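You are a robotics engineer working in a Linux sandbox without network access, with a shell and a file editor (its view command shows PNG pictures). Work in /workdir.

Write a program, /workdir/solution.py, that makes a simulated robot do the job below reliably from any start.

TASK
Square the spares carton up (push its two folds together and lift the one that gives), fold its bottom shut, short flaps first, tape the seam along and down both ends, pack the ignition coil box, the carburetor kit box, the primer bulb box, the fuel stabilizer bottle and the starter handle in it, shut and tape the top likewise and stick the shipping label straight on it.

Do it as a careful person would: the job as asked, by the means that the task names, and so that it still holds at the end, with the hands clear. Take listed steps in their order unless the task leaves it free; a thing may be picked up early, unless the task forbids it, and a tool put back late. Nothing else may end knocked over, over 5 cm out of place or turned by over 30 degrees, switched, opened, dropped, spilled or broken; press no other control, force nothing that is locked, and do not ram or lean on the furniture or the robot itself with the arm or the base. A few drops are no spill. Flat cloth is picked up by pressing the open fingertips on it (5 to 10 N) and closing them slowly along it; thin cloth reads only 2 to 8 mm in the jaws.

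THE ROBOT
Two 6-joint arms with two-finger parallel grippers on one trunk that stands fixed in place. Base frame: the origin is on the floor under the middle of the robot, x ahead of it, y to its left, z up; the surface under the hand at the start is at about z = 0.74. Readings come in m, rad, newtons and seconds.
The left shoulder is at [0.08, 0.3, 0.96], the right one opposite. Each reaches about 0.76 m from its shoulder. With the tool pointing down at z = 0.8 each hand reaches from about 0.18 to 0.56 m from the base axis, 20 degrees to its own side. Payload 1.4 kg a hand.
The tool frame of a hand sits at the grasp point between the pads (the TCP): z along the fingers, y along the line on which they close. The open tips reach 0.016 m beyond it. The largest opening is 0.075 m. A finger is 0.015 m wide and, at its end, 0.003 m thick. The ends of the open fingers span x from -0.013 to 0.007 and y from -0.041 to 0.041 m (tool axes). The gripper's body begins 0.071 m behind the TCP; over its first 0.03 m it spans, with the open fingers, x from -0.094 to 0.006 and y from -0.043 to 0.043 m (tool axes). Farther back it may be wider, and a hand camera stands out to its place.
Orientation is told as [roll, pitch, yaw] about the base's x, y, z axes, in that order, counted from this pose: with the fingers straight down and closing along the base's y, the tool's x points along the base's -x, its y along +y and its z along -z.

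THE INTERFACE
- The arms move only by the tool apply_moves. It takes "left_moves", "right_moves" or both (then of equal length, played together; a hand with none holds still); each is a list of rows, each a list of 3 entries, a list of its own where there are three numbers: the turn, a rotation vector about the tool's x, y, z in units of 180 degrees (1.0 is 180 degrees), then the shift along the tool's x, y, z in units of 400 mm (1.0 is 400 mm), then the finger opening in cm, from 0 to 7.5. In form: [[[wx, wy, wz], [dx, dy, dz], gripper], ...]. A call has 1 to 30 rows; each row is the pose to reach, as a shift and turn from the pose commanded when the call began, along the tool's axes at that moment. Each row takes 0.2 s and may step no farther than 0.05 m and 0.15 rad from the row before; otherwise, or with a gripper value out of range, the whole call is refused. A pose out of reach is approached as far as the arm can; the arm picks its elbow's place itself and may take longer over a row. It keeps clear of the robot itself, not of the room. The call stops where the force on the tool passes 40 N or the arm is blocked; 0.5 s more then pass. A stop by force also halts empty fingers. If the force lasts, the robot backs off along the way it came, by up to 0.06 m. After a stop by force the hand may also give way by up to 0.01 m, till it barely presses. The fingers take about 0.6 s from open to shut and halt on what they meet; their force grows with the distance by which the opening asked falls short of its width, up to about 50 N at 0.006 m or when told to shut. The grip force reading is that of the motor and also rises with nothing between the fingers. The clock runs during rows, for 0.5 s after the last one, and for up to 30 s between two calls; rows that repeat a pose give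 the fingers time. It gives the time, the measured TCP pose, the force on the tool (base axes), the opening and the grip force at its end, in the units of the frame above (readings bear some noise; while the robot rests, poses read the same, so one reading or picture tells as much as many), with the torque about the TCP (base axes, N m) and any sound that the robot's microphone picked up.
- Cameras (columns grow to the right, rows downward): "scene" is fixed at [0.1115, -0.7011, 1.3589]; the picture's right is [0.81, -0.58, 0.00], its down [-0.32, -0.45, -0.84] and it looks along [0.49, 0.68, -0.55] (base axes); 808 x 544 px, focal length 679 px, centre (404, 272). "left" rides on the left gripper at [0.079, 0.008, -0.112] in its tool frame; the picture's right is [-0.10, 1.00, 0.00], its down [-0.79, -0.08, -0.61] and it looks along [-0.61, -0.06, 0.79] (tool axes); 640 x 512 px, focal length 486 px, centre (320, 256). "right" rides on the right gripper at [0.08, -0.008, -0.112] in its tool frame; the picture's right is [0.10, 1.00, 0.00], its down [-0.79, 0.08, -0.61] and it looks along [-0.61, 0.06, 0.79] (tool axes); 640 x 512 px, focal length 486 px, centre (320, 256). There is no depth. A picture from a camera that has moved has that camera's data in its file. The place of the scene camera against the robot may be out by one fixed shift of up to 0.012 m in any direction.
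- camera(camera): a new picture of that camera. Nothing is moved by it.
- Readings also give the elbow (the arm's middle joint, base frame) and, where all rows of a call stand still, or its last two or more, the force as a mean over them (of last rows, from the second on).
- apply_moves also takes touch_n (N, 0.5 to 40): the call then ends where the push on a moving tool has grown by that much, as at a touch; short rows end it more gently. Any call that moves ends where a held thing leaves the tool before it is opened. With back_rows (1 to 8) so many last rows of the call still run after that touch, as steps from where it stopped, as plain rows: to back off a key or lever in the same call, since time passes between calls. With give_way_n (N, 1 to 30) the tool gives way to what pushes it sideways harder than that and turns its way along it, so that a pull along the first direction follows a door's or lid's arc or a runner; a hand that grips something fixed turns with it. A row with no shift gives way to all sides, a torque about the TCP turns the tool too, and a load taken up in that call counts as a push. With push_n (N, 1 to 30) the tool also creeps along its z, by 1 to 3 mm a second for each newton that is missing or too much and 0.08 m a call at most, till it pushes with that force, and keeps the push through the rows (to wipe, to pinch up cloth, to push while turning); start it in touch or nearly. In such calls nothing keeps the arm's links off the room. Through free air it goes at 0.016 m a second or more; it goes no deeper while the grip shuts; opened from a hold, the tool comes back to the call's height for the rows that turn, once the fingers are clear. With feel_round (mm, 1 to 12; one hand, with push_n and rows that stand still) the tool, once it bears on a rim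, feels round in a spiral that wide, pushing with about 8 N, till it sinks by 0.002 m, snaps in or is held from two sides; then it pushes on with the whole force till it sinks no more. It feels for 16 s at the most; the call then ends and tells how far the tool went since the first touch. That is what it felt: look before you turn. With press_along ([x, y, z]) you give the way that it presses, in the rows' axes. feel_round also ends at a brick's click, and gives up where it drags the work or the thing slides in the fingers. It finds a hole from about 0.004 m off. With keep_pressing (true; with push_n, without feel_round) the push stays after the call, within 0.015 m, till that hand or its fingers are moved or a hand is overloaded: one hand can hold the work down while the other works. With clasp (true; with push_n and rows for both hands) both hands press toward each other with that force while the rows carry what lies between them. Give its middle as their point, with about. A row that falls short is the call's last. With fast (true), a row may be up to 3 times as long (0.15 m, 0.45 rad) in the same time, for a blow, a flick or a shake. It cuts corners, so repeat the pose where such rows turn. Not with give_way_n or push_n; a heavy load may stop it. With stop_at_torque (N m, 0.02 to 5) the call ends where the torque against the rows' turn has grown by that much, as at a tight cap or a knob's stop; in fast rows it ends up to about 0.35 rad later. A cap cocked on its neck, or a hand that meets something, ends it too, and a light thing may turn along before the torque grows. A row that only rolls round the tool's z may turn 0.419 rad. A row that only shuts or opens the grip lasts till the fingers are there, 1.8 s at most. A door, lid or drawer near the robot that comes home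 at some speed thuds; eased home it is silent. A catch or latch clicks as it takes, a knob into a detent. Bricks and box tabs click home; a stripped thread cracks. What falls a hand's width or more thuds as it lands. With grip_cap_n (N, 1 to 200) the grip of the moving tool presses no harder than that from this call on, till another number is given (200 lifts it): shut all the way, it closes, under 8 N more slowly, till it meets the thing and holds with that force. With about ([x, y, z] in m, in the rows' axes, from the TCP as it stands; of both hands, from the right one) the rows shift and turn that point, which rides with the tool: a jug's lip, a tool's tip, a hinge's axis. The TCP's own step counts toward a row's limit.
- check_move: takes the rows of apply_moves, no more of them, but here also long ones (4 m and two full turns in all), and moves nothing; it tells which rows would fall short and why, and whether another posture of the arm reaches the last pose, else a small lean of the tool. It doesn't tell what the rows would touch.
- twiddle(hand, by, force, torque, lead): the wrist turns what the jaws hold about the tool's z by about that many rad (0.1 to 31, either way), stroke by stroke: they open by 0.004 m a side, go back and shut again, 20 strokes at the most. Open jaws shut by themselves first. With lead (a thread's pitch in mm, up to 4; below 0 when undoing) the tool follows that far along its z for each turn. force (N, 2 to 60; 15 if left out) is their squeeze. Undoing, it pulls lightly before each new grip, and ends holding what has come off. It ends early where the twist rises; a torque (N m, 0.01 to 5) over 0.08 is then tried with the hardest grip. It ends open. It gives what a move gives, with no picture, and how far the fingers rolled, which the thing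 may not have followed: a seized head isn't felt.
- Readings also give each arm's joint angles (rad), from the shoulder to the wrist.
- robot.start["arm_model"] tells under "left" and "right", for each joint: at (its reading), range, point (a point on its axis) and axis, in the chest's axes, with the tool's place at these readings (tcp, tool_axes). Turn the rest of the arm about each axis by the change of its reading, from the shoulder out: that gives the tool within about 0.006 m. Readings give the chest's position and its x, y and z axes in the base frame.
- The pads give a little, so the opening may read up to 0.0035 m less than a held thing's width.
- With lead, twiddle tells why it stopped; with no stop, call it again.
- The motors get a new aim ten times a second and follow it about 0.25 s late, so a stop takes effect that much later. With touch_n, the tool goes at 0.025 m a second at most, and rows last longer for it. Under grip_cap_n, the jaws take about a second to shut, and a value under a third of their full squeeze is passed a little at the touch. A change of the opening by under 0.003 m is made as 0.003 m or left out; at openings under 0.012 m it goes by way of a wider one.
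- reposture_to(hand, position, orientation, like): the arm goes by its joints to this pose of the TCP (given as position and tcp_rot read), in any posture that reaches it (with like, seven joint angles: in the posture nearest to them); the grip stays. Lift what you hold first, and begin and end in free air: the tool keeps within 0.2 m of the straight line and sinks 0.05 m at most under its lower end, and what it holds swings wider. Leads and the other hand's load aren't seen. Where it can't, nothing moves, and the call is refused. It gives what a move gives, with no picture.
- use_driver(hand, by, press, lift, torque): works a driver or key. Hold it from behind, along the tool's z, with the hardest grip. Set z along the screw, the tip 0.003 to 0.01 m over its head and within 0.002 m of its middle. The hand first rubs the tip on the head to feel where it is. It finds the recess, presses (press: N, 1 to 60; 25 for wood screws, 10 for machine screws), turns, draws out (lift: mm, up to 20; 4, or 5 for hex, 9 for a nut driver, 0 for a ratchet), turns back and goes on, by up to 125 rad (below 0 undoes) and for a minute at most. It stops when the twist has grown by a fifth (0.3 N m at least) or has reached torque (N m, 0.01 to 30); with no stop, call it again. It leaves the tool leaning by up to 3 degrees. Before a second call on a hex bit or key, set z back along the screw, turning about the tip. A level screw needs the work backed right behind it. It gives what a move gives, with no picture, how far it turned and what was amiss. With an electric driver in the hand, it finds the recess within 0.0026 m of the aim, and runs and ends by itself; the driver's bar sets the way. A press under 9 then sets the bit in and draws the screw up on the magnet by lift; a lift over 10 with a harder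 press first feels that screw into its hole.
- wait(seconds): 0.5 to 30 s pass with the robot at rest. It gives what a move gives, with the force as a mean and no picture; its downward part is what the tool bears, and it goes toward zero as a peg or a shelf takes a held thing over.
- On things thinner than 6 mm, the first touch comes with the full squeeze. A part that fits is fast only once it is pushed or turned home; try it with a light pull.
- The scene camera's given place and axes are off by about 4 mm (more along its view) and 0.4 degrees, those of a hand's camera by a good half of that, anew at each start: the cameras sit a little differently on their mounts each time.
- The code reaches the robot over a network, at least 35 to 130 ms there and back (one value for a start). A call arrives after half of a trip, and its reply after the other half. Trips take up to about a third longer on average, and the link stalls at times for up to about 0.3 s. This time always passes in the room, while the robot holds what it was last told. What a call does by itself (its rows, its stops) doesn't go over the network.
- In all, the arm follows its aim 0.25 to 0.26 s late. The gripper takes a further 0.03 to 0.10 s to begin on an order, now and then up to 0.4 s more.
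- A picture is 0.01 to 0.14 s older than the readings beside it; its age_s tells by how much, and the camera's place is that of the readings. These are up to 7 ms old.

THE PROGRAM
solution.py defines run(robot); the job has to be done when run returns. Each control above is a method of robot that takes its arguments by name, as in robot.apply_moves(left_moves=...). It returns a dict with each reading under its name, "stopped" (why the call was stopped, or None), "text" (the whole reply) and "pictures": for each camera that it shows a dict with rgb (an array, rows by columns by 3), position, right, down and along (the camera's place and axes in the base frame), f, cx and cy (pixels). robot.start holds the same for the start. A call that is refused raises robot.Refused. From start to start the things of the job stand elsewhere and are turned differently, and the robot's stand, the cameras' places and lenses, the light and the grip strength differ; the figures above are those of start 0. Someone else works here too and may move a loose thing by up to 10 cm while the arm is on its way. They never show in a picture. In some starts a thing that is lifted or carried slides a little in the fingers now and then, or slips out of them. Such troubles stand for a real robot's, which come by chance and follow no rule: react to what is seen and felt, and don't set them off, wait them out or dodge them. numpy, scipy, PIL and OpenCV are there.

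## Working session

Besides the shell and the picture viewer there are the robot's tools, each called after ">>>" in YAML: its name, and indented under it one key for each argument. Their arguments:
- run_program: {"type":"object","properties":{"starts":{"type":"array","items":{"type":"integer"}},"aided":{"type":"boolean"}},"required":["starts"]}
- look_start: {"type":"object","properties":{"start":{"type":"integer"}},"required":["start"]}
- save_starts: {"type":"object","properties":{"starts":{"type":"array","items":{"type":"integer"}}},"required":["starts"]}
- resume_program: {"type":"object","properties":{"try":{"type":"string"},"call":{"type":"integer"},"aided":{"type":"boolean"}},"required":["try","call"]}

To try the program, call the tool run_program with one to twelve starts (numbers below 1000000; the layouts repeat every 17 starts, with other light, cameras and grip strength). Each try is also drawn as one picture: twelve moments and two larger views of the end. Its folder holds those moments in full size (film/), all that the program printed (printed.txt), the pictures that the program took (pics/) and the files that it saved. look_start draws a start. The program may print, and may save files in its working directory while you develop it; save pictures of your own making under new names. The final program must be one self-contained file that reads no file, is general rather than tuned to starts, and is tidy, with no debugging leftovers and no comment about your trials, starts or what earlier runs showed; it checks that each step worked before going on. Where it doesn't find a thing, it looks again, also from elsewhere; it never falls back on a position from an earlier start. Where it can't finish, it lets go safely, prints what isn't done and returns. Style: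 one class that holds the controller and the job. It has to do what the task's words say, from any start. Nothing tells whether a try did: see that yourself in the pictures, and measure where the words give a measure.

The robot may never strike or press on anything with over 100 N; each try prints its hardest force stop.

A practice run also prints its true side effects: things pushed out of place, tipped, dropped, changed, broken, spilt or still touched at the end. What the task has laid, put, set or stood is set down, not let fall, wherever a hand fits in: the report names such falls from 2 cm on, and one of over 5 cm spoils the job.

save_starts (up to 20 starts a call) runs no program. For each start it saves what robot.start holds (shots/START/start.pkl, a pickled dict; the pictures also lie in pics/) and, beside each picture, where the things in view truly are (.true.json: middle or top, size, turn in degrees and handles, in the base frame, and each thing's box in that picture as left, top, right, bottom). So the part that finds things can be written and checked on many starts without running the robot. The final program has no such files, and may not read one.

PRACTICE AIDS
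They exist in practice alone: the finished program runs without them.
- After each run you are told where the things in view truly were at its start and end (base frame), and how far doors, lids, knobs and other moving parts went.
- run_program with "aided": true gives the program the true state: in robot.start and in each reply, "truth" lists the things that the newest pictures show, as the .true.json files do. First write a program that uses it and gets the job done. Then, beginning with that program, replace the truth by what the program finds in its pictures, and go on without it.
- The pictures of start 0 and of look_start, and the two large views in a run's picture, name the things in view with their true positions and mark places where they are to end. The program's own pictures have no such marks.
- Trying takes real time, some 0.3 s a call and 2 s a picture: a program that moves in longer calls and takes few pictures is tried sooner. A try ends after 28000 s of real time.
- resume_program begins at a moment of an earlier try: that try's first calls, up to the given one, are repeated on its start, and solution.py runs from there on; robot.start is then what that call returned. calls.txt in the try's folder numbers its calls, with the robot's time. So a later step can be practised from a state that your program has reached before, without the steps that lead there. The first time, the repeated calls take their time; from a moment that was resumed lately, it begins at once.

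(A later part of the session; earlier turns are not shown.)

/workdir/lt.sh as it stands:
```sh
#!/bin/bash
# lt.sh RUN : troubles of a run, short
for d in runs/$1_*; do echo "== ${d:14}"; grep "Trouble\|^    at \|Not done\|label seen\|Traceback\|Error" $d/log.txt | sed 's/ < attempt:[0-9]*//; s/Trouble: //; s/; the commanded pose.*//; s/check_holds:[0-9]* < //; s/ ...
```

>>> run_program:
  starts: [117,134,87,88,89,92,93,96,97,98,99,101]
  aided: true

```text
start 117: the program ran to its end; ended at 2218 s after 1570 calls; force stops 0; side effects: none; picture: runs/103_start117/film.png
truly, at the start (base frame, m): ignition coil box middle [0.477, -0.168, 0.758], turned 41.0 degrees; carburetor kit box middle [0.6, -0.028, 0.752], turned 48.0 degrees; primer bulb box middle [0.513, 0.047, 0.756], turned 43.0 degrees; fuel stabilizer bottle middle [0.357, 0.067, 0.753], turned -119.0 degrees; starter handle middle [0.368, -0.039, 0.75], turned 42.0 degrees; shipping label middle [0.053, -0.526, 0.815], turned -157.0 degrees; spares carton front top flap middle [0.372, -0.296, 0.742], turned to 0.0 degrees (shut 90.0, open 0.0); spares carton back top flap middle [0.287, -0.42, 0.751], turned to 0.0 degrees (shut 90.0, open 0.0); spares carton left top flap middle [0.386, -0.269, 0.748], turned to 0.0 degrees (shut 90.0, open 0.0); spares carton back wall middle [0.216, -0.37, 0.751], turned to 178.0 degrees (shut 90.0, open 0.0); spares carton left wall middle [0.318, -0.222, 0.748], turned to 2.0 degrees (shut 90.0, open 0.0); leaflet middle [0.486, -0.491, 0.873], turned -137.0 degrees; spares carton front bottom flap middle [0.23, -0.198, 0.742], turned to 0.0 degrees (shut 90.0, open 0.0); spares carton left bottom flap middle [0.25, -0.175,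 0.748], turned to 0.0 degrees (shut 90.0, open 0.0); label feeder middle [0.063, -0.55, 0.777], turned -157.0 degrees
truly, at the end (base frame, m): spares carton middle [0.467, 0.008, 0.79], turned -93.0 degrees; ignition coil box middle [-0.075, -0.581, 0.758], turned -115.0 degrees; carburetor kit box middle [0.022, -0.809, 0.752], turned -94.0 degrees; primer bulb box middle [-0.073, -0.698, 0.756], turned -108.0 degrees; fuel stabilizer bottle middle [0.225, -0.676, 0.753], turned 116.0 degrees; starter handle middle [0.079, -0.711, 0.75], turned 3.0 degrees; shipping label middle [0.053, -0.526, 0.815], turned -157.0 degrees; leaflet middle [0.489, -0.544, 0.873], turned -126.0 degrees; label feeder middle [0.063, -0.55, 0.777], turned -157.0 degrees; spares carton left top flap middle [0.397, 0.145, 0.861], turned to -45.9 degrees (shut 90.0, open 0.0); spares carton right top flap middle [0.384, -0.124, 0.861], turned to -46.1 degrees (shut 90.0, open 0.0); spares carton left wall middle [0.396, 0.117, 0.79], turned to 88.8 degrees (shut 90.0, open 0.0)
truly, parts that move: spares carton front top flap turns from 90 (shut) to 0 (open) degrees: 0 at the start, -0.2 to 1.6 on the way, 0.8 at the end; spares carton back top flap turns from 90 (shut) to 0 (open) degrees: 0 at the start, 0 to 3 on the way, 0.8 at the end; spares carton left top flap turns from 90 (shut) to 0 (open) degrees: 0 at the start, -81.5 to 0 on the way, -45.9 at the end; spares carton back wall turns from 90 (shut) to 0 (open) degrees: 178 at the start, 45 to 178 on the way, 91.2 at the end; spares carton left wall turns from 90 (shut) to 0 (open) degrees: 2 at the start, 2 to 135 on the way, 88.8 at the end; spares carton front bottom flap turns from 90 (shut) to 0 (open) degrees: 0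 at the start, 0 to 90.6 on the way, 90.4 at the end; spares carton left bottom flap turns from 90 (shut) to 0 (open) degrees: 0 at the start, 0 to 157.1 on the way, 92.2 at the end; spares carton back bottom flap turns from 90 (shut) to 0 (open) degrees: 0 at the start, 0 to 90.5 on the way, 90.3 at the end

start 134: the program ran to its end; ended at 1859 s after 1077 calls; force stops 0; side effects: none; picture: runs/103_start134/film.png
truly, at the start (base frame, m): spares carton middle [0.301, -0.247, 0.742], turned -125.0 degrees; ignition coil box middle [0.477, -0.168, 0.758], turned 41.0 degrees; spares carton inside top [0.266, -0.223, 0.818], turned -125.0 degrees; carburetor kit box middle [0.6, -0.028, 0.752], turned 48.0 degrees; primer bulb box middle [0.513, 0.047, 0.756], turned 43.0 degrees; fuel stabilizer bottle middle [0.357, 0.067, 0.753], turned -119.0 degrees; starter handle middle [0.368, -0.039, 0.75], turned 42.0 degrees; shipping label middle [0.053, -0.526, 0.815], turned -157.0 degrees; spares carton back top flap middle [0.287, -0.42, 0.751], turned to 0.0 degrees (shut 90.0, open 0.0); spares carton front top flap middle [0.372, -0.296, 0.742], turned to 0.0 degrees (shut 90.0, open 0.0); spares carton left top flap middle [0.386, -0.269, 0.748], turned to 0.0 degrees (shut 90.0, open 0.0); spares carton back wall middle [0.216, -0.37, 0.751], turned to 178.0 degrees (shut 90.0, open 0.0); leaflet middle [0.486, -0.491, 0.873], turned -137.0 degrees; spares carton left wall middle [0.318, -0.222, 0.748], turned to 2.0 degrees (shut 90.0, open 0.0); spares carton back bottom flap middle [0.145, -0.321, 0.751], turned to 0.0 degrees (shut 90.0, open 0.0); spares carton front bottom flap middle [0.23, -0.198, 0.742], turned to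 0.0 degrees (shut 90.0, open 0.0)
truly, at the end (base frame, m): spares carton middle [0.349, 0.075, 0.79], turned 26.0 degrees; shipping label middle [0.403, -0.027, 0.84], turned -66.0 degrees; leaflet middle [0.502, -0.477, 0.873], turned -135.0 degrees; label feeder middle [0.063, -0.55, 0.777], turned -157.0 degrees
truly, parts that move: spares carton back top flap turns from 90 (shut) to 0 (open) degrees: 0 at the start, -0.8 to 90.3 on the way, 90.3 at the end; spares carton front top flap turns from 90 (shut) to 0 (open) degrees: 0 at the start, -0.5 to 90.3 on the way, 90.2 at the end; spares carton left top flap turns from 90 (shut) to 0 (open) degrees: 0 at the start, -86.4 to 142 on the way, 90 at the end; spares carton back wall turns from 90 (shut) to 0 (open) degrees: 178 at the start, 45.1 to 178 on the way, 89.5 at the end; spares carton left wall turns from 90 (shut) to 0 (open) degrees: 2 at the start, 2 to 134.9 on the way, 90.5 at the end; spares carton back bottom flap turns from 90 (shut) to 0 (open) degrees: 0 at the start, 0 to 90.6 on the way, 90 at the end; spares carton front bottom flap turns from 90 (shut) to 0 (open) degrees: 0 at the start, 0 to 90.7 on the way, 90 at the end; spares carton right wall turns from 90 (shut) to 0 (open) degrees: 2 at the start, 2 to 134.9 on the way, 90.5 at the end

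start 87: the program ran to its end; ended at 141 s after 53 calls; force stops 0; side effects: none; picture: runs/103_start87/film.png
truly, at the start (base frame, m): spares carton middle [0.368, 0.031, 0.742], turned -119.0 degrees; ignition coil box middle [0.366, 0.321, 0.758], turned -30.0 degrees; spares carton inside top [0.332, 0.051, 0.818], turned -119.0 degrees; carburetor kit box middle [0.228, 0.222, 0.752], turned -22.0 degrees; primer bulb box middle [0.413, 0.462, 0.756], turned -153.0 degrees; fuel stabilizer bottle middle [0.478, 0.223, 0.753], turned -10.0 degrees; starter handle middle [0.542, 0.324, 0.75], turned 123.0 degrees; shipping label middle [0.432, -0.372, 0.815], turned -101.0 degrees; red tape gun middle [0.309, -0.423, 0.769], turned 90.0 degrees; label feeder middle [0.457, -0.377, 0.777], turned -101.0 degrees; spares carton right top flap middle [0.352, -0.167, 0.744], turned to -0.0 degrees (shut 90.0, open 0.0); spares carton left bottom flap middle [0.311, 0.097, 0.748], turned to 0.0 degrees (shut 90.0, open 0.0); spares carton back top flap middle [0.37, -0.142, 0.751], turned to 0.0 degrees (shut 90.0, open 0.0); spares carton right wall middle [0.28, -0.126, 0.744], turned to 2.0 degrees (shut 90.0, open 0.0); spares carton front bottom flap middle [0.293, 0.073, 0.742], turned to 0.0 degrees (shut 90.0, open 0.0); spares carton back wall middle [0.295, -0.1, 0.751], turned to 178.0 degrees (shut 90.0, open 0.0)
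truly, at the end (base frame, m): ignition coil box middle [0.366, 0.321, 0.758], turned -30.0 degrees; spares carton inside top [0.332, 0.051, 0.818], turned -119.0 degrees; carburetor kit box middle [0.228, 0.222, 0.752], turned -22.0 degrees; primer bulb box middle [0.413, 0.462, 0.756], turned -153.0 degrees; fuel stabilizer bottle middle [0.478, 0.223, 0.753], turned -10.0 degrees; starter handle middle [0.542, 0.324, 0.75], turned 123.0 degrees; shipping label middle [0.432, -0.372, 0.815], turned -101.0 degrees; red tape gun middle [0.309, -0.423, 0.769], turned 90.0 degrees; label feeder middle [0.457, -0.377, 0.777], turned -101.0 degrees; spares carton back top flap middle [0.37, -0.142, 0.751], turned to 0.0 degrees (shut 90.0, open 0.0)
truly, parts that move: spares carton right top flap turns from 90 (shut) to 0 (open) degrees: -0 at the start, -0 to -0 on the way, -0 at the end; spares carton left bottom flap turns from 90 (shut) to 0 (open) degrees: 0 at the start, 0 to 0 on the way, 0 at the end; spares carton back top flap turns from 90 (shut) to 0 (open) degrees: 0 at the start, 0 to 0 on the way, 0 at the end; spares carton right wall turns from 90 (shut) to 0 (open) degrees: 2 at the start, 2 to 2 on the way, 2 at the end; spares carton front bottom flap turns from 90 (shut) to 0 (open) degrees: 0 at the start, 0 to 0 on the way, 0 at the end; spares carton back wall turns from 90 (shut) to 0 (open) degrees: 178 at the start, 178 to 178 on the way, 178 at the end; spares carton back bottom flap turns from 90 (shut) to 0 (open) degrees: 0 at the start, 0 to 0 on the way, 0 at the end; spares carton left wall turns from 90 (shut) to 0 (open) degrees: 2 at the start, 2 to 2 on the way, 2 at the end

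start 88: the program ran to its end; ended at 1510 s after 943 calls; force stops 0; side effects: none; picture: runs/103_start88/film.png
truly, at the start (base frame, m): spares carton middle [0.357, 0.124, 0.742], turned -76.0 degrees; ignition coil box middle [0.568, 0.298, 0.758], turned -24.0 degrees; spares carton inside top [0.316, 0.114, 0.818], turned -76.0 degrees; carburetor kit box middle [0.275, 0.443, 0.752], turned 23.0 degrees; primer bulb box middle [0.443, 0.494, 0.756], turned -74.0 degrees; fuel stabilizer bottle middle [0.397, 0.355, 0.753], turned -61.0 degrees; starter handle middle [0.289, 0.322, 0.75], turned -93.0 degrees; shipping label middle [0.549, -0.338, 0.815], turned -63.0 degrees; spares carton back bottom flap middle [0.308, -0.042, 0.751], turned to 0.0 degrees (shut 90.0, open 0.0); spares carton front bottom flap middle [0.273, 0.103, 0.742], turned to 0.0 degrees (shut 90.0, open 0.0); spares carton left bottom flap middle [0.27, 0.134, 0.748], turned to 0.0 degrees (shut 90.0, open 0.0); spares carton right bottom flap middle [0.319, -0.071, 0.744], turned to -0.0 degrees (shut 90.0, open 0.0); spares carton back wall middle [0.392, -0.022, 0.751], turned to 178.0 degrees (shut 90.0, open 0.0); spares carton left wall middle [0.35, 0.153, 0.748], turned to 2.0 degrees (shut 90.0, open 0.0); spares carton right wall middle [0.399, -0.052, 0.744], turned to 2.0 degrees (shut 90.0, open 0.0); spares carton back top flap middle [0.476, -0.002, 0.751], turned to 0.0 degrees (shut 90.0, open 0.0)
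truly, at the end (base frame, m): spares carton middle [0.463, -0.01, 0.79], turned -100.0 degrees; shipping label middle [0.363, 0.008, 0.84], turned -12.0 degrees; red tape gun middle [0.404, -0.342, 0.769], turned 90.0 degrees; label feeder middle [0.572, -0.326, 0.777], turned -63.0 degrees; spares carton right wall middle [0.368, -0.104, 0.79], turned to 88.1 degrees (shut 90.0, open 0.0)
truly, parts that move: spares carton back bottom flap turns from 90 (shut) to 0 (open) degrees: 0 at the start, 0 to 90.4 on the way, 90.2 at the end; spares carton front bottom flap turns from 90 (shut) to 0 (open) degrees: 0 at the start, 0 to 90.4 on the way, 90.2 at the end; spares carton left bottom flap turns from 90 (shut) to 0 (open) degrees: 0 at the start, 0 to 152.8 on the way, 89.7 at the end; spares carton right bottom flap turns from 90 (shut) to 0 (open) degrees: -0 at the start, -0 to 155.5 on the way, 89.7 at the end; spares carton back wall turns from 90 (shut) to 0 (open) degrees: 178 at the start, 45 to 178 on the way, 91.9 at the end; spares carton left wall turns from 90 (shut) to 0 (open) degrees: 2 at the start, 2 to 135 on the way, 88.1 at the end; spares carton right wall turns from 90 (shut) to 0 (open) degrees: 2 at the start, 2 to 135 on the way, 88.1 at the end; spares carton back top flap turns from 90 (shut) to 0 (open) degrees: 0 at the start, -0.1 to 90.3 on the way, 90.3 at the end

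start 89: the program ran to its end; ended at 1424 s after 860 calls; force stops 0; side effects: none; picture: runs/103_start89/film.png
truly, at the start (base frame, m): spares carton middle [0.442, -0.015, 0.742], turned -71.0 degrees; ignition coil box middle [0.67, 0.242, 0.758], turned 135.0 degrees; spares carton inside top [0.403, -0.028, 0.818], turned -71.0 degrees; primer bulb box middle [0.454, 0.275, 0.756], turned -168.0 degrees; fuel stabilizer bottle middle [0.295, 0.397, 0.753], turned -147.0 degrees; starter handle middle [0.269, 0.21, 0.75], turned 7.0 degrees; shipping label middle [0.495, -0.359, 0.815], turned -100.0 degrees; red tape gun middle [0.283, -0.389, 0.769], turned 92.0 degrees; spares carton left wall middle [0.433, 0.014, 0.748], turned to 2.0 degrees (shut 90.0, open 0.0); spares carton left bottom flap middle [0.355, -0.013, 0.748], turned to 0.0 degrees (shut 90.0, open 0.0); label feeder middle [0.52, -0.364, 0.777], turned -100.0 degrees; spares carton left top flap middle [0.511, 0.041, 0.748], turned to 0.0 degrees (shut 90.0, open 0.0); spares carton front bottom flap middle [0.361, -0.043, 0.742], turned to 0.0 degrees (shut 90.0, open 0.0); spares carton right bottom flap middle [0.423, -0.212, 0.744], turned to -0.0 degrees (shut 90.0, open 0.0); spares carton front top flap middle [0.524, 0.013, 0.742], turned to 0.0 degrees (shut 90.0, open 0.0); spares carton back bottom flap middle [0.409, -0.184, 0.751], turned to 0.0 degrees (shut 90.0, open 0.0)
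truly, at the end (base frame, m): spares carton middle [0.456, -0.012, 0.79], turned -99.0 degrees; shipping label middle [0.356, 0.004, 0.84], turned -9.0 degrees; red tape gun middle [0.283, -0.39, 0.769], turned 91.0 degrees; label feeder middle [0.52, -0.364, 0.777], turned -100.0 degrees; spares carton right wall middle [0.363, -0.106, 0.79], turned to 89.5 degrees (shut 90.0, open 0.0); spares carton left wall middle [0.396, 0.105, 0.79], turned to 89.5 degrees (shut 90.0, open 0.0)
truly, parts that move: spares carton left wall turns from 90 (shut) to 0 (open) degrees: 2 at the start, 2 to 134.9 on the way, 89.5 at the end; spares carton left bottom flap turns from 90 (shut) to 0 (open) degrees: 0 at the start, 0 to 155.2 on the way, 89.7 at the end; spares carton left top flap turns from 90 (shut) to 0 (open) degrees: 0 at the start, -80.4 to 142 on the way, 90 at the end; spares carton front bottom flap turns from 90 (shut) to 0 (open) degrees: 0 at the start, 0 to 90.6 on the way, 90.2 at the end; spares carton right bottom flap turns from 90 (shut) to 0 (open) degrees: -0 at the start, -0 to 153.7 on the way, 89.7 at the end; spares carton front top flap turns from 90 (shut) to 0 (open) degrees: 0 at the start, -0.1 to 90.3 on the way, 90.2 at the end; spares carton back bottom flap turns from 90 (shut) to 0 (open) degrees: 0 at the start, 0 to 90.5 on the way, 90.2 at the end; spares carton back wall turns from 90 (shut) to 0 (open) degrees: 178 at the start, 45.1 to 178 on the way, 90.5 at the end

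start 92: the program ran to its end; ended at 1493 s after 912 calls; force stops 0; side effects: none; picture: runs/103_start92/film.png
truly, at the start (base frame, m): spares carton middle [0.425, 0.12, 0.742], turned -67.0 degrees; ignition coil box middle [0.522, 0.35, 0.758], turned -41.0 degrees; spares carton inside top [0.387, 0.103, 0.818], turned -67.0 degrees; carburetor kit box middle [0.628, 0.495, 0.752], turned -71.0 degrees; primer bulb box middle [0.259, 0.448, 0.756], turned -3.0 degrees; fuel stabilizer bottle middle [0.606, 0.163, 0.753], turned 30.0 degrees; starter handle middle [0.284, 0.272, 0.75], turned 120.0 degrees; shipping label middle [0.538, -0.285, 0.815], turned -128.0 degrees; spares carton front bottom flap middle [0.346, 0.086, 0.742], turned to 0.0 degrees (shut 90.0, open 0.0); spares carton left bottom flap middle [0.338, 0.115, 0.748], turned to 0.0 degrees (shut 90.0, open 0.0); spares carton back bottom flap middle [0.404, -0.052, 0.751], turned to 0.0 degrees (shut 90.0, open 0.0); spares carton right bottom flap middle [0.419, -0.078, 0.744], turned to -0.0 degrees (shut 90.0, open 0.0); spares carton left wall middle [0.414, 0.147, 0.748], turned to 2.0 degrees (shut 90.0, open 0.0); spares carton back wall middle [0.484, -0.019, 0.751], turned to 178.0 degrees (shut 90.0, open 0.0); spares carton right wall middle [0.495, -0.046, 0.744], turned to 2.0 degrees (shut 90.0, open 0.0); spares carton left top flap middle [0.49, 0.179, 0.748], turned to 0.0 degrees (shut 90.0, open 0.0)
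truly, at the end (base frame, m): spares carton middle [0.35, 0.071, 0.79], turned 28.0 degrees; shipping label middle [0.379, 0.03, 0.84], turned -62.0 degrees; red tape gun middle [0.342, -0.334, 0.769], turned 95.0 degrees; label feeder middle [0.558, -0.301, 0.777], turned -128.0 degrees
truly, parts that move: spares carton front bottom flap turns from 90 (shut) to 0 (open) degrees: 0 at the start, 0 to 90.4 on the way, 90 at the end; spares carton left bottom flap turns from 90 (shut) to 0 (open) degrees: 0 at the start, 0 to 149.3 on the way, 89.8 at the end; spares carton back bottom flap turns from 90 (shut) to 0 (open) degrees: 0 at the start, 0 to 90.4 on the way, 90 at the end; spares carton right bottom flap turns from 90 (shut) to 0 (open) degrees: -0 at the start, -0 to 150.7 on the way, 89.7 at the end; spares carton left wall turns from 90 (shut) to 0 (open) degrees: 2 at the start, 2 to 134.5 on the way, 88.5 at the end; spares carton back wall turns from 90 (shut) to 0 (open) degrees: 178 at the start, 45.5 to 178 on the way, 91.5 at the end; spares carton right wall turns from 90 (shut) to 0 (open) degrees: 2 at the start, 2 to 134.5 on the way, 88.5 at the end; spares carton left top flap turns from 90 (shut) to 0 (open) degrees: 0 at the start, -75.9 to 142.1 on the way, 90 at the end

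start 93: the program ran to its end; ended at 1020 s after 633 calls; force stops 0; side effects: none; picture: runs/103_start93/film.png
truly, at the start (base frame, m): spares carton middle [0.469, -0.048, 0.742], turned -111.0 degrees; ignition coil box middle [0.662, 0.144, 0.758], turned 93.0 degrees; spares carton inside top [0.43, -0.033, 0.818], turned -111.0 degrees; carburetor kit box middle [0.543, 0.235, 0.752], turned 86.0 degrees; primer bulb box middle [0.407, 0.41, 0.756], turned -54.0 degrees; fuel stabilizer bottle middle [0.487, 0.134, 0.753], turned 164.0 degrees; starter handle middle [0.415, 0.257, 0.75], turned -47.0 degrees; shipping label middle [0.525, -0.432, 0.815], turned -67.0 degrees; red tape gun middle [0.386, -0.465, 0.769], turned 88.0 degrees; spares carton left bottom flap middle [0.403, 0.01, 0.748], turned to 0.0 degrees (shut 90.0, open 0.0); spares carton front bottom flap middle [0.388, -0.017, 0.742], turned to 0.0 degrees (shut 90.0, open 0.0); spares carton left wall middle [0.48, -0.02, 0.748], turned to 2.0 degrees (shut 90.0, open 0.0); label feeder middle [0.549, -0.422, 0.777], turned -67.0 degrees; spares carton right bottom flap middle [0.328, -0.187, 0.744], turned to -0.0 degrees (shut 90.0, open 0.0); spares carton right wall middle [0.405, -0.216, 0.744], turned to 2.0 degrees (shut 90.0, open 0.0); spares carton back wall middle [0.416, -0.188, 0.751], turned to 178.0 degrees (shut 90.0, open 0.0)
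truly, at the end (base frame, m): spares carton middle [0.477, 0.001, 0.79], turned -91.0 degrees; ignition coil box middle [0.672, 0.2, 0.766], turned 95.0 degrees; spares carton inside top [0.4, 0.002, 0.748], turned -91.0 degrees; carburetor kit box middle [0.428, -0.049, 0.759], turned -92.0 degrees; primer bulb box middle [0.407, 0.41, 0.756], turned -54.0 degrees; fuel stabilizer bottle middle [0.431, 0.04, 0.76], turned 93.0 degrees; starter handle middle [0.327, 0.345, 0.75], turned -79.0 degrees; shipping label middle [0.525, -0.432, 0.815], turned -67.0 degrees; red tape gun middle [0.385, -0.465, 0.769], turned 87.0 degrees; spares carton left top flap middle [0.402, 0.133, 0.86], turned to -46.5 degrees (shut 90.0, open 0.0); spares carton right top flap middle [0.399, -0.135, 0.861], turned to -44.2 degrees (shut 90.0, open 0.0); label feeder middle [0.549, -0.422, 0.777], turned -67.0 degrees; spares carton left wall middle [0.402, 0.106, 0.79], turned to 87.5 degrees (shut 90.0, open 0.0); spares carton right wall middle [0.398, -0.108, 0.79], turned to 87.5 degrees (shut 90.0, open 0.0)
truly, parts that move: spares carton left bottom flap turns from 90 (shut) to 0 (open) degrees: 0 at the start, 0 to 156.6 on the way, 90 at the end; spares carton front bottom flap turns from 90 (shut) to 0 (open) degrees: 0 at the start, 0 to 90.4 on the way, 90.3 at the end; spares carton left wall turns from 90 (shut) to 0 (open) degrees: 2 at the start, 2 to 133.1 on the way, 87.5 at the end; spares carton right bottom flap turns from 90 (shut) to 0 (open) degrees: -0 at the start, -0 to 156 on the way, 90 at the end; spares carton right wall turns from 90 (shut) to 0 (open) degrees: 2 at the start, 2 to 133.1 on the way, 87.5 at the end; spares carton back wall turns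 from 90 (shut) to 0 (open) degrees: 178 at the start, 46.9 to 178 on the way, 92.5 at the end; spares carton back bottom flap turns from 90 (shut) to 0 (open) degrees: 0 at the start, 0 to 90.4 on the way, 90.3 at the end; spares carton back top flap turns from 90 (shut) to 0 (open) degrees: 0 at the start, -0.9 to 1.9 on the way, 1.2 at the end

start 96: the program ran to its end; ended at 1369 s after 871 calls; force stops 0; side effects: none; picture: runs/103_start96/film.png
truly, at the start (base frame, m): spares carton middle [0.357, -0.042, 0.742], turned -72.0 degrees; ignition coil box middle [0.556, 0.406, 0.758], turned -121.0 degrees; spares carton inside top [0.317, -0.055, 0.818], turned -72.0 degrees; carburetor kit box middle [0.365, 0.366, 0.752], turned -43.0 degrees; primer bulb box middle [0.461, 0.346, 0.756], turned -63.0 degrees; fuel stabilizer bottle middle [0.518, 0.221, 0.753], turned 12.0 degrees; starter handle middle [0.29, 0.228, 0.75], turned 21.0 degrees; shipping label middle [0.597, -0.464, 0.815], turned -95.0 degrees; spares carton left bottom flap middle [0.269, -0.039, 0.748], turned to 0.0 degrees (shut 90.0, open 0.0); spares carton front bottom flap middle [0.275, -0.069, 0.742], turned to 0.0 degrees (shut 90.0, open 0.0); spares carton left wall middle [0.348, -0.014, 0.748], turned to 2.0 degrees (shut 90.0, open 0.0); spares carton back bottom flap middle [0.321, -0.211, 0.751], turned to 0.0 degrees (shut 90.0, open 0.0); spares carton back wall middle [0.403, -0.185, 0.751], turned to 178.0 degrees (shut 90.0, open 0.0); spares carton right bottom flap middle [0.334, -0.239, 0.744], turned to -0.0 degrees (shut 90.0, open 0.0); spares carton left top flap middle [0.426, 0.012, 0.748], turned to 0.0 degrees (shut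 90.0, open 0.0); spares carton front top flap middle [0.439, -0.016, 0.742], turned to 0.0 degrees (shut 90.0, open 0.0)
truly, at the end (base frame, m): spares carton middle [0.469, -0.012, 0.79], turned -101.0 degrees; shipping label middle [0.377, 0.014, 0.84], turned -12.0 degrees; red tape gun middle [0.415, -0.417, 0.769], turned 81.0 degrees; spares carton right wall middle [0.374, -0.103, 0.79], turned to 90.1 degrees (shut 90.0, open 0.0)
truly, parts that move: spares carton left bottom flap turns from 90 (shut) to 0 (open) degrees: 0 at the start, 0 to 151.7 on the way, 89.7 at the end; spares carton front bottom flap turns from 90 (shut) to 0 (open) degrees: 0 at the start, 0 to 90.4 on the way, 90.2 at the end; spares carton left wall turns from 90 (shut) to 0 (open) degrees: 2 at the start, 2 to 134.9 on the way, 90.1 at the end; spares carton back bottom flap turns from 90 (shut) to 0 (open) degrees: 0 at the start, 0 to 90.4 on the way, 90.3 at the end; spares carton back wall turns from 90 (shut) to 0 (open) degrees: 178 at the start, 45.1 to 178 on the way, 89.9 at the end; spares carton right bottom flap turns from 90 (shut) to 0 (open) degrees: -0 at the start, -0 to 149.4 on the way, 89.7 at the end; spares carton left top flap turns from 90 (shut) to 0 (open) degrees: 0 at the start, -80.6 to 142 on the way, 90 at the end; spares carton front top flap turns from 90 (shut) to 0 (open) degrees: 0 at the start, -0.1 to 90.3 on the way, 90.2 at the end

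start 97: the program ran to its end; ended at 1519 s after 870 calls; force stops 0; side effects: none; picture: runs/103_start97/film.png
truly, at the start (base frame, m): spares carton middle [0.388, 0.091, 0.742], turned -84.0 degrees; ignition coil box middle [0.239, 0.435, 0.758], turned -26.0 degrees; spares carton inside top [0.346, 0.087, 0.818], turned -84.0 degrees; carburetor kit box middle [0.579, 0.285, 0.752], turned -11.0 degrees; primer bulb box middle [0.475, 0.264, 0.756], turned 150.0 degrees; fuel stabilizer bottle middle [0.408, 0.419, 0.753], turned 40.0 degrees; starter handle middle [0.287, 0.279, 0.75], turned -57.0 degrees; shipping label middle [0.423, -0.383, 0.815], turned -61.0 degrees; red tape gun middle [0.248, -0.333, 0.769], turned 94.0 degrees; label feeder middle [0.445, -0.371, 0.777], turned -61.0 degrees; spares carton left wall middle [0.384, 0.121, 0.748], turned to 2.0 degrees (shut 90.0, open 0.0); spares carton left top flap middle [0.466, 0.131, 0.748], turned to 0.0 degrees (shut 90.0, open 0.0); spares carton left bottom flap middle [0.303, 0.112, 0.748], turned to 0.0 degrees (shut 90.0, open 0.0); spares carton right bottom flap middle [0.326, -0.097, 0.744], turned to -0.0 degrees (shut 90.0, open 0.0); spares carton front top flap middle [0.474, 0.101, 0.742], turned to 0.0 degrees (shut 90.0, open 0.0); spares carton front bottom flap middle [0.302, 0.082, 0.742], turned to 0.0 degrees (shut 90.0, open 0.0)
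truly, at the end (base frame, m): spares carton middle [0.469, -0.003, 0.79], turned -100.0 degrees; shipping label middle [0.367, 0.011, 0.84], turned -11.0 degrees; red tape gun middle [0.245, -0.333, 0.769], turned 94.0 degrees; label feeder middle [0.445, -0.371, 0.777], turned -61.0 degrees; spares carton right wall middle [0.375, -0.098, 0.79], turned to 88.1 degrees (shut 90.0, open 0.0)
truly, parts that move: spares carton left wall turns from 90 (shut) to 0 (open) degrees: 2 at the start, 2 to 135 on the way, 88.1 at the end; spares carton left top flap turns from 90 (shut) to 0 (open) degrees: 0 at the start, -82.3 to 142 on the way, 89.9 at the end; spares carton left bottom flap turns from 90 (shut) to 0 (open) degrees: 0 at the start, 0 to 155 on the way, 89.7 at the end; spares carton right bottom flap turns from 90 (shut) to 0 (open) degrees: -0 at the start, -0 to 158.5 on the way, 89.7 at the end; spares carton front top flap turns from 90 (shut) to 0 (open) degrees: 0 at the start, 0 to 90.3 on the way, 90.2 at the end; spares carton front bottom flap turns from 90 (shut) to 0 (open) degrees: 0 at the start, 0 to 90.4 on the way, 90 at the end; spares carton back bottom flap turns from 90 (shut) to 0 (open) degrees: 0 at the start, 0 to 90.5 on the way, 90 at the end; spares carton right wall turns from 90 (shut) to 0 (open) degrees: 2 at the start, 2 to 135 on the way, 88.1 at the end

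start 98: the program ran to its end; ended at 1593 s after 970 calls; force stops 0; side effects: none; picture: runs/103_start98/film.png
truly, at the start (base frame, m): spares carton middle [0.284, 0.11, 0.742], turned -81.0 degrees; ignition coil box middle [0.455, 0.232, 0.758], turned -61.0 degrees; spares carton inside top [0.242, 0.103, 0.818], turned -81.0 degrees; carburetor kit box middle [0.508, 0.401, 0.752], turned -146.0 degrees; primer bulb box middle [0.656, 0.314, 0.756], turned 81.0 degrees; fuel stabilizer bottle middle [0.545, -0.01, 0.753], turned -105.0 degrees; starter handle middle [0.375, 0.38, 0.75], turned -85.0 degrees; shipping label middle [0.466, -0.296, 0.815], turned -100.0 degrees; red tape gun middle [0.287, -0.431, 0.769], turned 88.0 degrees; label feeder middle [0.491, -0.3, 0.777], turned -100.0 degrees; spares carton left top flap middle [0.36, 0.154, 0.748], turned to 0.0 degrees (shut 90.0, open 0.0); spares carton left wall middle [0.279, 0.14, 0.748], turned to 2.0 degrees (shut 90.0, open 0.0); spares carton front top flap middle [0.369, 0.124, 0.742], turned to 0.0 degrees (shut 90.0, open 0.0); spares carton left bottom flap middle [0.198, 0.127, 0.748], turned to 0.0 degrees (shut 90.0, open 0.0); spares carton right bottom flap middle [0.232, -0.081, 0.744], turned to -0.0 degrees (shut 90.0, open 0.0); spares carton right wall middle [0.313, -0.067, 0.744], turned to 2.0 degrees (shut 90.0, open 0.0)
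truly, at the end (base frame, m): spares carton middle [0.465, -0.012, 0.79], turned -101.0 degrees; shipping label middle [0.36, 0.005, 0.84], turned -11.0 degrees; red tape gun middle [0.29, -0.429, 0.769], turned 87.0 degrees; label feeder middle [0.491, -0.3, 0.777], turned -100.0 degrees; spares carton right wall middle [0.369, -0.105, 0.79], turned to 88.1 degrees (shut 90.0, open 0.0); spares carton right top flap middle [0.375, -0.067, 0.834], turned to 90.0 degrees (shut 90.0, open 0.0)
truly, parts that move: spares carton left top flap turns from 90 (shut) to 0 (open) degrees: 0 at the start, -76.9 to 142 on the way, 90 at the end; spares carton left wall turns from 90 (shut) to 0 (open) degrees: 2 at the start, 2 to 135 on the way, 88.1 at the end; spares carton front top flap turns from 90 (shut) to 0 (open) degrees: 0 at the start, 0 to 90.3 on the way, 90.2 at the end; spares carton left bottom flap turns from 90 (shut) to 0 (open) degrees: 0 at the start, 0 to 157.5 on the way, 89.7 at the end; spares carton right bottom flap turns from 90 (shut) to 0 (open) degrees: -0 at the start, -0 to 154.2 on the way, 89.7 at the end; spares carton right wall turns from 90 (shut) to 0 (open) degrees: 2 at the start, 2 to 135 on the way, 88.1 at the end; spares carton back bottom flap turns from 90 (shut) to 0 (open) degrees: 0 at the start, 0 to 90.5 on the way, 90.2 at the end; spares carton back wall turns from 90 (shut) to 0 (open) degrees: 178 at the start, 45 to 178 on the way, 91.9 at the end

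start 99: the program ran to its end; ended at 1582 s after 977 calls; force stops 0; side effects: none; picture: runs/103_start99/film.png
truly, at the start (base frame, m): spares carton middle [0.348, 0.061, 0.742], turned -63.0 degrees; ignition coil box middle [0.609, 0.107, 0.758], turned 85.0 degrees; spares carton inside top [0.31, 0.042, 0.818], turned -63.0 degrees; carburetor kit box middle [0.344, 0.293, 0.752], turned 163.0 degrees; primer bulb box middle [0.666, 0.382, 0.756], turned 68.0 degrees; fuel stabilizer bottle middle [0.376, 0.403, 0.753], turned 108.0 degrees; starter handle middle [0.453, 0.293, 0.75], turned 99.0 degrees; shipping label middle [0.657, -0.356, 0.815], turned -82.0 degrees; spares carton front bottom flap middle [0.271, 0.022, 0.742], turned to 0.0 degrees (shut 90.0, open 0.0); spares carton left bottom flap middle [0.261, 0.051, 0.748], turned to 0.0 degrees (shut 90.0, open 0.0); spares carton back bottom flap middle [0.338, -0.112, 0.751], turned to 0.0 degrees (shut 90.0, open 0.0); spares carton left wall middle [0.334, 0.088, 0.748], turned to 2.0 degrees (shut 90.0, open 0.0); spares carton back wall middle [0.415, -0.073, 0.751], turned to 178.0 degrees (shut 90.0, open 0.0); spares carton left top flap middle [0.408, 0.125, 0.748], turned to 0.0 degrees (shut 90.0, open 0.0); spares carton front top flap middle [0.425, 0.1, 0.742], turned to 0.0 degrees (shut 90.0, open 0.0); spares carton back top flap middle [0.492, -0.034, 0.751], turned to 0.0 degrees (shut 90.0, open 0.0)
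truly, at the end (base frame, m): spares carton middle [0.461, -0.016, 0.79], turned -101.0 degrees; shipping label middle [0.355, 0.003, 0.84], turned -14.0 degrees; red tape gun middle [0.38, -0.403, 0.769], turned 88.0 degrees; spares carton right wall middle [0.364, -0.109, 0.79], turned to 88.0 degrees (shut 90.0, open 0.0)
truly, parts that move: spares carton front bottom flap turns from 90 (shut) to 0 (open) degrees: 0 at the start, 0 to 90.5 on the way, 90.3 at the end; spares carton left bottom flap turns from 90 (shut) to 0 (open) degrees: 0 at the start, 0 to 157.3 on the way, 89.7 at the end; spares carton back bottom flap turns from 90 (shut) to 0 (open) degrees: 0 at the start, 0 to 90.4 on the way, 90.1 at the end; spares carton left wall turns from 90 (shut) to 0 (open) degrees: 2 at the start, 2 to 135 on the way, 88 at the end; spares carton back wall turns from 90 (shut) to 0 (open) degrees: 178 at the start, 45 to 178 on the way, 92 at the end; spares carton left top flap turns from 90 (shut) to 0 (open) degrees: 0 at the start, -81.7 to 142.1 on the way, 90 at the end; spares carton front top flap turns from 90 (shut) to 0 (open) degrees: 0 at the start, 0 to 90.3 on the way, 90.2 at the end; spares carton back top flap turns from 90 (shut) to 0 (open) degrees: 0 at the start, -1.5 to 90.3 on the way, 90.3 at the end

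start 101: the program ran to its end; ended at 1372 s after 786 calls; force stops 0; side effects: none; picture: runs/103_start101/film.png
truly, at the start (base frame, m): spares carton middle [0.334, 0.103, 0.742], turned -83.0 degrees; ignition coil box middle [0.621, 0.263, 0.758], turned -125.0 degrees; spares carton inside top [0.293, 0.098, 0.818], turned -83.0 degrees; carburetor kit box middle [0.326, 0.469, 0.752], turned 43.0 degrees; primer bulb box middle [0.5, 0.224, 0.756], turned -19.0 degrees; fuel stabilizer bottle middle [0.627, 0.386, 0.753], turned -25.0 degrees; starter handle middle [0.385, 0.354, 0.75], turned -41.0 degrees; shipping label middle [0.633, -0.36, 0.815], turned -97.0 degrees; spares carton back bottom flap middle [0.267, -0.057, 0.751], turned to 0.0 degrees (shut 90.0, open 0.0); spares carton back wall middle [0.352, -0.046, 0.751], turned to 178.0 degrees (shut 90.0, open 0.0); spares carton right bottom flap middle [0.274, -0.086, 0.744], turned to -0.0 degrees (shut 90.0, open 0.0); spares carton front bottom flap middle [0.249, 0.092, 0.742], turned to 0.0 degrees (shut 90.0, open 0.0); spares carton left bottom flap middle [0.249, 0.123, 0.748], turned to 0.0 degrees (shut 90.0, open 0.0); spares carton right wall middle [0.356, -0.076, 0.744], turned to 2.0 degrees (shut 90.0, open 0.0); spares carton left wall middle [0.331, 0.133, 0.748], turned to 2.0 degrees (shut 90.0, open 0.0); spares carton back top flap middle [0.438, -0.036, 0.751], turned to 0.0 degrees (shut 90.0, open 0.0)
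truly, at the end (base frame, m): spares carton middle [0.458, -0.012, 0.79], turned -101.0 degrees; shipping label middle [0.361, 0.011, 0.84], turned -12.0 degrees; red tape gun middle [0.405, -0.425, 0.769], turned 95.0 degrees; spares carton right wall middle [0.362, -0.105, 0.79], turned to 89.0 degrees (shut 90.0, open 0.0); spares carton left wall middle [0.401, 0.106, 0.79], turned to 89.0 degrees (shut 90.0, open 0.0)
truly, parts that move: spares carton back bottom flap turns from 90 (shut) to 0 (open) degrees: 0 at the start, 0 to 90.5 on the way, 90.2 at the end; spares carton back wall turns from 90 (shut) to 0 (open) degrees: 178 at the start, 45 to 178 on the way, 91 at the end; spares carton right bottom flap turns from 90 (shut) to 0 (open) degrees: -0 at the start, -0 to 146.4 on the way, 89.7 at the end; spares carton front bottom flap turns from 90 (shut) to 0 (open) degrees: 0 at the start, -0.2 to 90.5 on the way, 90.2 at the end; spares carton left bottom flap turns from 90 (shut) to 0 (open) degrees: 0 at the start, 0 to 154.4 on the way, 89.7 at the end; spares carton right wall turns from 90 (shut) to 0 (open) degrees: 2 at the start, 2 to 135 on the way, 89 at the end; spares carton left wall turns from 90 (shut) to 0 (open) degrees: 2 at the start, 2 to 135 on the way, 89 at the end; spares carton back top flap turns from 90 (shut) to 0 (open) degrees: 0 at the start, -0.6 to 90.3 on the way, 90.3 at the end
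```

```bash
cd /workdir; ./lt.sh 103
```

```text
== 101
   label seen [ 0.0062  0.0027 -1.7312] 0.99 110 -12.0
== 117
the tape didn't stick @roll_tape < tape #432
the carburetor kit box can't be put into the carton @pack #717
   x7
Not done: packing the carburetor kit box, packing the fuel stabilizer bottle, packing the ignition coil box, packing the primer bulb box, packing the 
== 134
the tape has a gap, or doesn't hold the flaps down @tape #472
the carburetor kit box wasn't gripped as it should be @take < transfer < pack #620
   label seen [ 0.0083 -0.0092 -2.6247] 0.86 109 -66.0
== 87
== 88
   label seen [ 0.0026  0.0011 -2.1004] 0.85 111 -12.0
== 89
the carburetor kit box has slipped out of the left hand @travel < put #443
   label seen [ 0.0023 -0.0034 -1.1934] 0.99 105 -9.0
== 92
the tape gun wasn't where it had been @approach < take < take_gun < roll_tape < tape #356
   label seen [ 0.0049  0.0011 -1.6645] 0.88 112 -62.0
== 93
the ignition coil box can't be laid flat @topple < bring < pack #572
   x7
Not done: packing the ignition coil box, packing the primer bulb box, packing the starter handle, folding the top's short flaps, folding the top's lon
== 96
   label seen [ 0.0073  0.005  -1.7823] 0.94 110 -12.0
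== 97
the tape has a gap, or doesn't hold the flaps down @tape #725
   label seen [ 0.0014 -0.0048 -0.7783] 0.66 104 -11.0
== 98
the ignition coil box wasn't where it had been @approach < take < transfer < bring < pack #485
the primer bulb box wasn't gripped as it should be @take < transfer < pack #590
   x2
the starter handle wasn't where it had been @approach < take < transfer < pack #711
   label seen [-0.0043 -0.0022 -0.5823] 0.94 105 -11.0
== 99
the right hand found no free way @travel < park < find_flat_carton < survey < begin #48
the ignition coil box has slipped out of the left hand @settle < put #631
   label seen [-0.0048  0.0016 -2.8222] 0.91 101 -14.0
```

```bash
cd /workdir; cut -c1-200 runs/103_start87/log.txt; tail -5 runs/103_start87/printed.txt | cut -c1-300; cat e32.py; echo; sed -n 1,30p runs/103_start99/log.txt | cut -c1-200
```

```text
  TEXT 1 ['head pan, tilt: [0.152, 1.031]']
  TEXT 2 ['head pan, tilt: [0.152, 1.031]']
  TEXT 4 ['head pan, tilt: [0.152, 1.031]']
  TEXT 6 ['head pan, tilt: [0.152, 1.031]']
  TEXT 8 ['head pan, tilt: [0.152, 1.031]']
  TEXT 10 ['head pan, tilt: [0.152, 1.031]']
  TEXT 12 ['head pan, tilt: [0.152, 1.031]']
  TEXT 14 ['head pan, tilt: [0.152, 1.031]']
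  TEXT 16 ['head pan, tilt: [0.152, 1.031]']
  TEXT 17 ['head pan, tilt: [0.152, 1.031]']
  TEXT 18 ['head pan, tilt: [0.152, 1.031]']
  TEXT 20 ['head pan, tilt: [0.152, 1.031]']
  TEXT 22 ['head pan, tilt: [0.152, 1.031]']
  TEXT 24 ['head pan, tilt: [0.152, 1.031]']
  TEXT 26 ['head pan, tilt: [0.152, 1.031]']
  TEXT 28 ['head pan, tilt: [0.152, 1.031]']
  TEXT 30 ['head pan, tilt: [0.152, 1.031]']
  TEXT 31 ['head pan, tilt: [0.152, 1.031]']
  TEXT 32 ['head pan, tilt: [0.152, 1.031]']
  TEXT 34 ['head pan, tilt: [0.152, 1.031]']
  TEXT 36 ['head pan, tilt: [0.152, 1.031]']
  TEXT 37 ['head pan, tilt: [0.152, 1.031]']
  TEXT 39 ['head pan, tilt: [0.152, 1.031]']
  TEXT 40 ['head pan, tilt: [0.152, 1.031]']
  TEXT 41 ['head pan, tilt: [0.152, 1.031]']
  TEXT 42 ['head pan, tilt: [0.152, 1.031]']
  TEXT 43 ['head pan, tilt: [0.152, 1.031]']
  TEXT 45 ['head pan, tilt: [0.152, 1.031]']
  TEXT 47 ['head pan, tilt: [0.152, 1.031]']
  TEXT 48 ['head pan, tilt: [0.152, 1.031]']
  TEXT 50 ['head pan, tilt: [0.152, 1.031]']
  TEXT 51 ['head pan, tilt: [0.152, 1.031]']
  TEXT 52 ['head pan, tilt: [0.152, 1.031]']
   calibrated 19 0.7
   calibrated 19 0.94
e in pictures if picture.source == source], spots)
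                          ~~~~~~~~~~^^^^^^^^^^^^^^^^^^^^^^^^^^^^^^^^^^^^^^^^^^^^^^^^^^^^^^^^^^^^^^^^^^^^^^
  File "solution.py", line 518, in table_tint
    shown = [tones(picture, project(picture, spots[None, ~blocked(picture.eye, spots, FURNITURE[1:], 1)])[0])
             ~~~~~^^^^^^^^^^^^^^^^^^^^^^^^^^^^^^^^^^^^^^^^^^^^^^^^^^^^^^^^^^^^^^^^^^^^^^^^^^^^^^^^^^^^^^^^^^^
  File "solution.py", line 534, in tones
    values = sample(picture.image, pixels)
  File "solution.py", line 529, in sample
    return cv2.remap(image, np.clip(pixels, -9, 9999).astype(np.float32) - 0.5, None, cv2.INTER_LINEAR)
           ~~~~~~~~~^^^^^^^^^^^^^^^^^^^^^^^^^^^^^^^^^^^^^^^^^^^^^^^^^^^^^^^^^^^^^^^^^^^^^^^^^^^^^^^^^^^
cv2.error: OpenCV(4.12.0) /io/opencv/modules/imgproc/src/imgwarp.cpp:1703: error: (-215:Assertion failed) !_map1.empty() in function 'remap'


== end #53 at [ 0.332 -0.035  0.749] x -119.5 z [ 0.87 -0.49 -0.  ] skew 2 bot [? ? ? ?] top [? 0 0 ?]
def run(robot):
    d = Dev(robot)
    try: d.work(d.steps())
    except Exception: print(traceback.format_exc()[-900:])
    d.snap("end")

Trouble: the right hand found no free way
    at travel:1042 < park:1067 < find_flat_carton:1237 < survey:1266 < begin:2366 #48
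== trouble #49 at [ 0.381 -0.006  0.746] x -63.4 z [0.89 0.45 0.  ] skew 2 bot [0 0 0 0] top [? ? ? ?]
   calibrated 19 0.97
   calibrated 19 0.97
   find tape gu #101 -3 2 mm 0.9 deg 0.71 443 | -3 2 mm 1.0 deg 0.70 443
   find label f #101 -7 6 mm 0.5 deg 0.51 415 | -59 -3 mm 179.1 deg 0.30 420
   find leaflet #101 at 0.784 0.061 -90 0.50 378 | at 0.830 0.099 -151 0.13 373
   find starter #101 -3 1 mm 1.1 deg 0.81 177 | -26 -4 mm -179.1 deg 0.47 182
   find primer  #101 -6 1 mm 4.5 deg 0.66 68 | -6 1 mm 5.5 deg 0.66 67
   find ignitio #101 -5 -0 mm 0.5 deg 0.83 202 | -5 -0 mm 0.3 deg 0.82 202
   find fuel st #101 -2 1 mm -1.9 deg 0.83 270 | -2 1 mm -1.3 deg 0.83 269
   find carbure #101 -2 0 mm 0.3 deg 0.89 170 | -2 1 mm -0.3 deg 0.89 170
   calibrated 19 0.84
   find leaflet #101 at 0.784 0.064 -90 0.57 362 | at 0.838 0.086 -154 0.13 304
   calibrated 19 0.81
   table [-0.0458 -0.0597  0.1873] 0.64 1132
   calibrated 32 0.78
   places [0.39  0.    0.863] [ 0.42  -0.02   0.863] 143.99999999999997
MARK finding the things call 129 t 308.9 cpu 56
   drag plan carton [  0.0058   0.0155 -10.9872] [  0.0117   0.031  -21.9744] 0.28
   press carton {'right': array([ 0.1, -0. , -1. ]), 'left': array([ 0.1, -0. , -1. ])} 1.3
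   astray ['carburetor kit box', 'ignition coil box', 'starter handle']
   move plan carbure left 0.0 0.0 0.0 0.0 0.0 0.0 1.3
   move plan carbure left 0.0 180.0 0.0 0.0 0.0 0.0 1.3
   approach carbure -3 4 mm 0.0 deg -> -2 4 mm -0.6 deg dz 0 1.0 74 [np.float64(0.33), np.float64(1.0)]
   grip carbure 0.047 13.7
   held carbure #138 [ 0.0014 -0.0008  0.8595] 1.0
   held carbure #140 [ 0.0016 -0.0022  0.9849] 0.93
  #146 t=336.8 l pt [0.279 0.519 0.747] e [1.  1.3 1.7] deg [ 0.4 -0.3  0. ] F [-0.7, 1.3, 4.8] w 0.047 13.2
```

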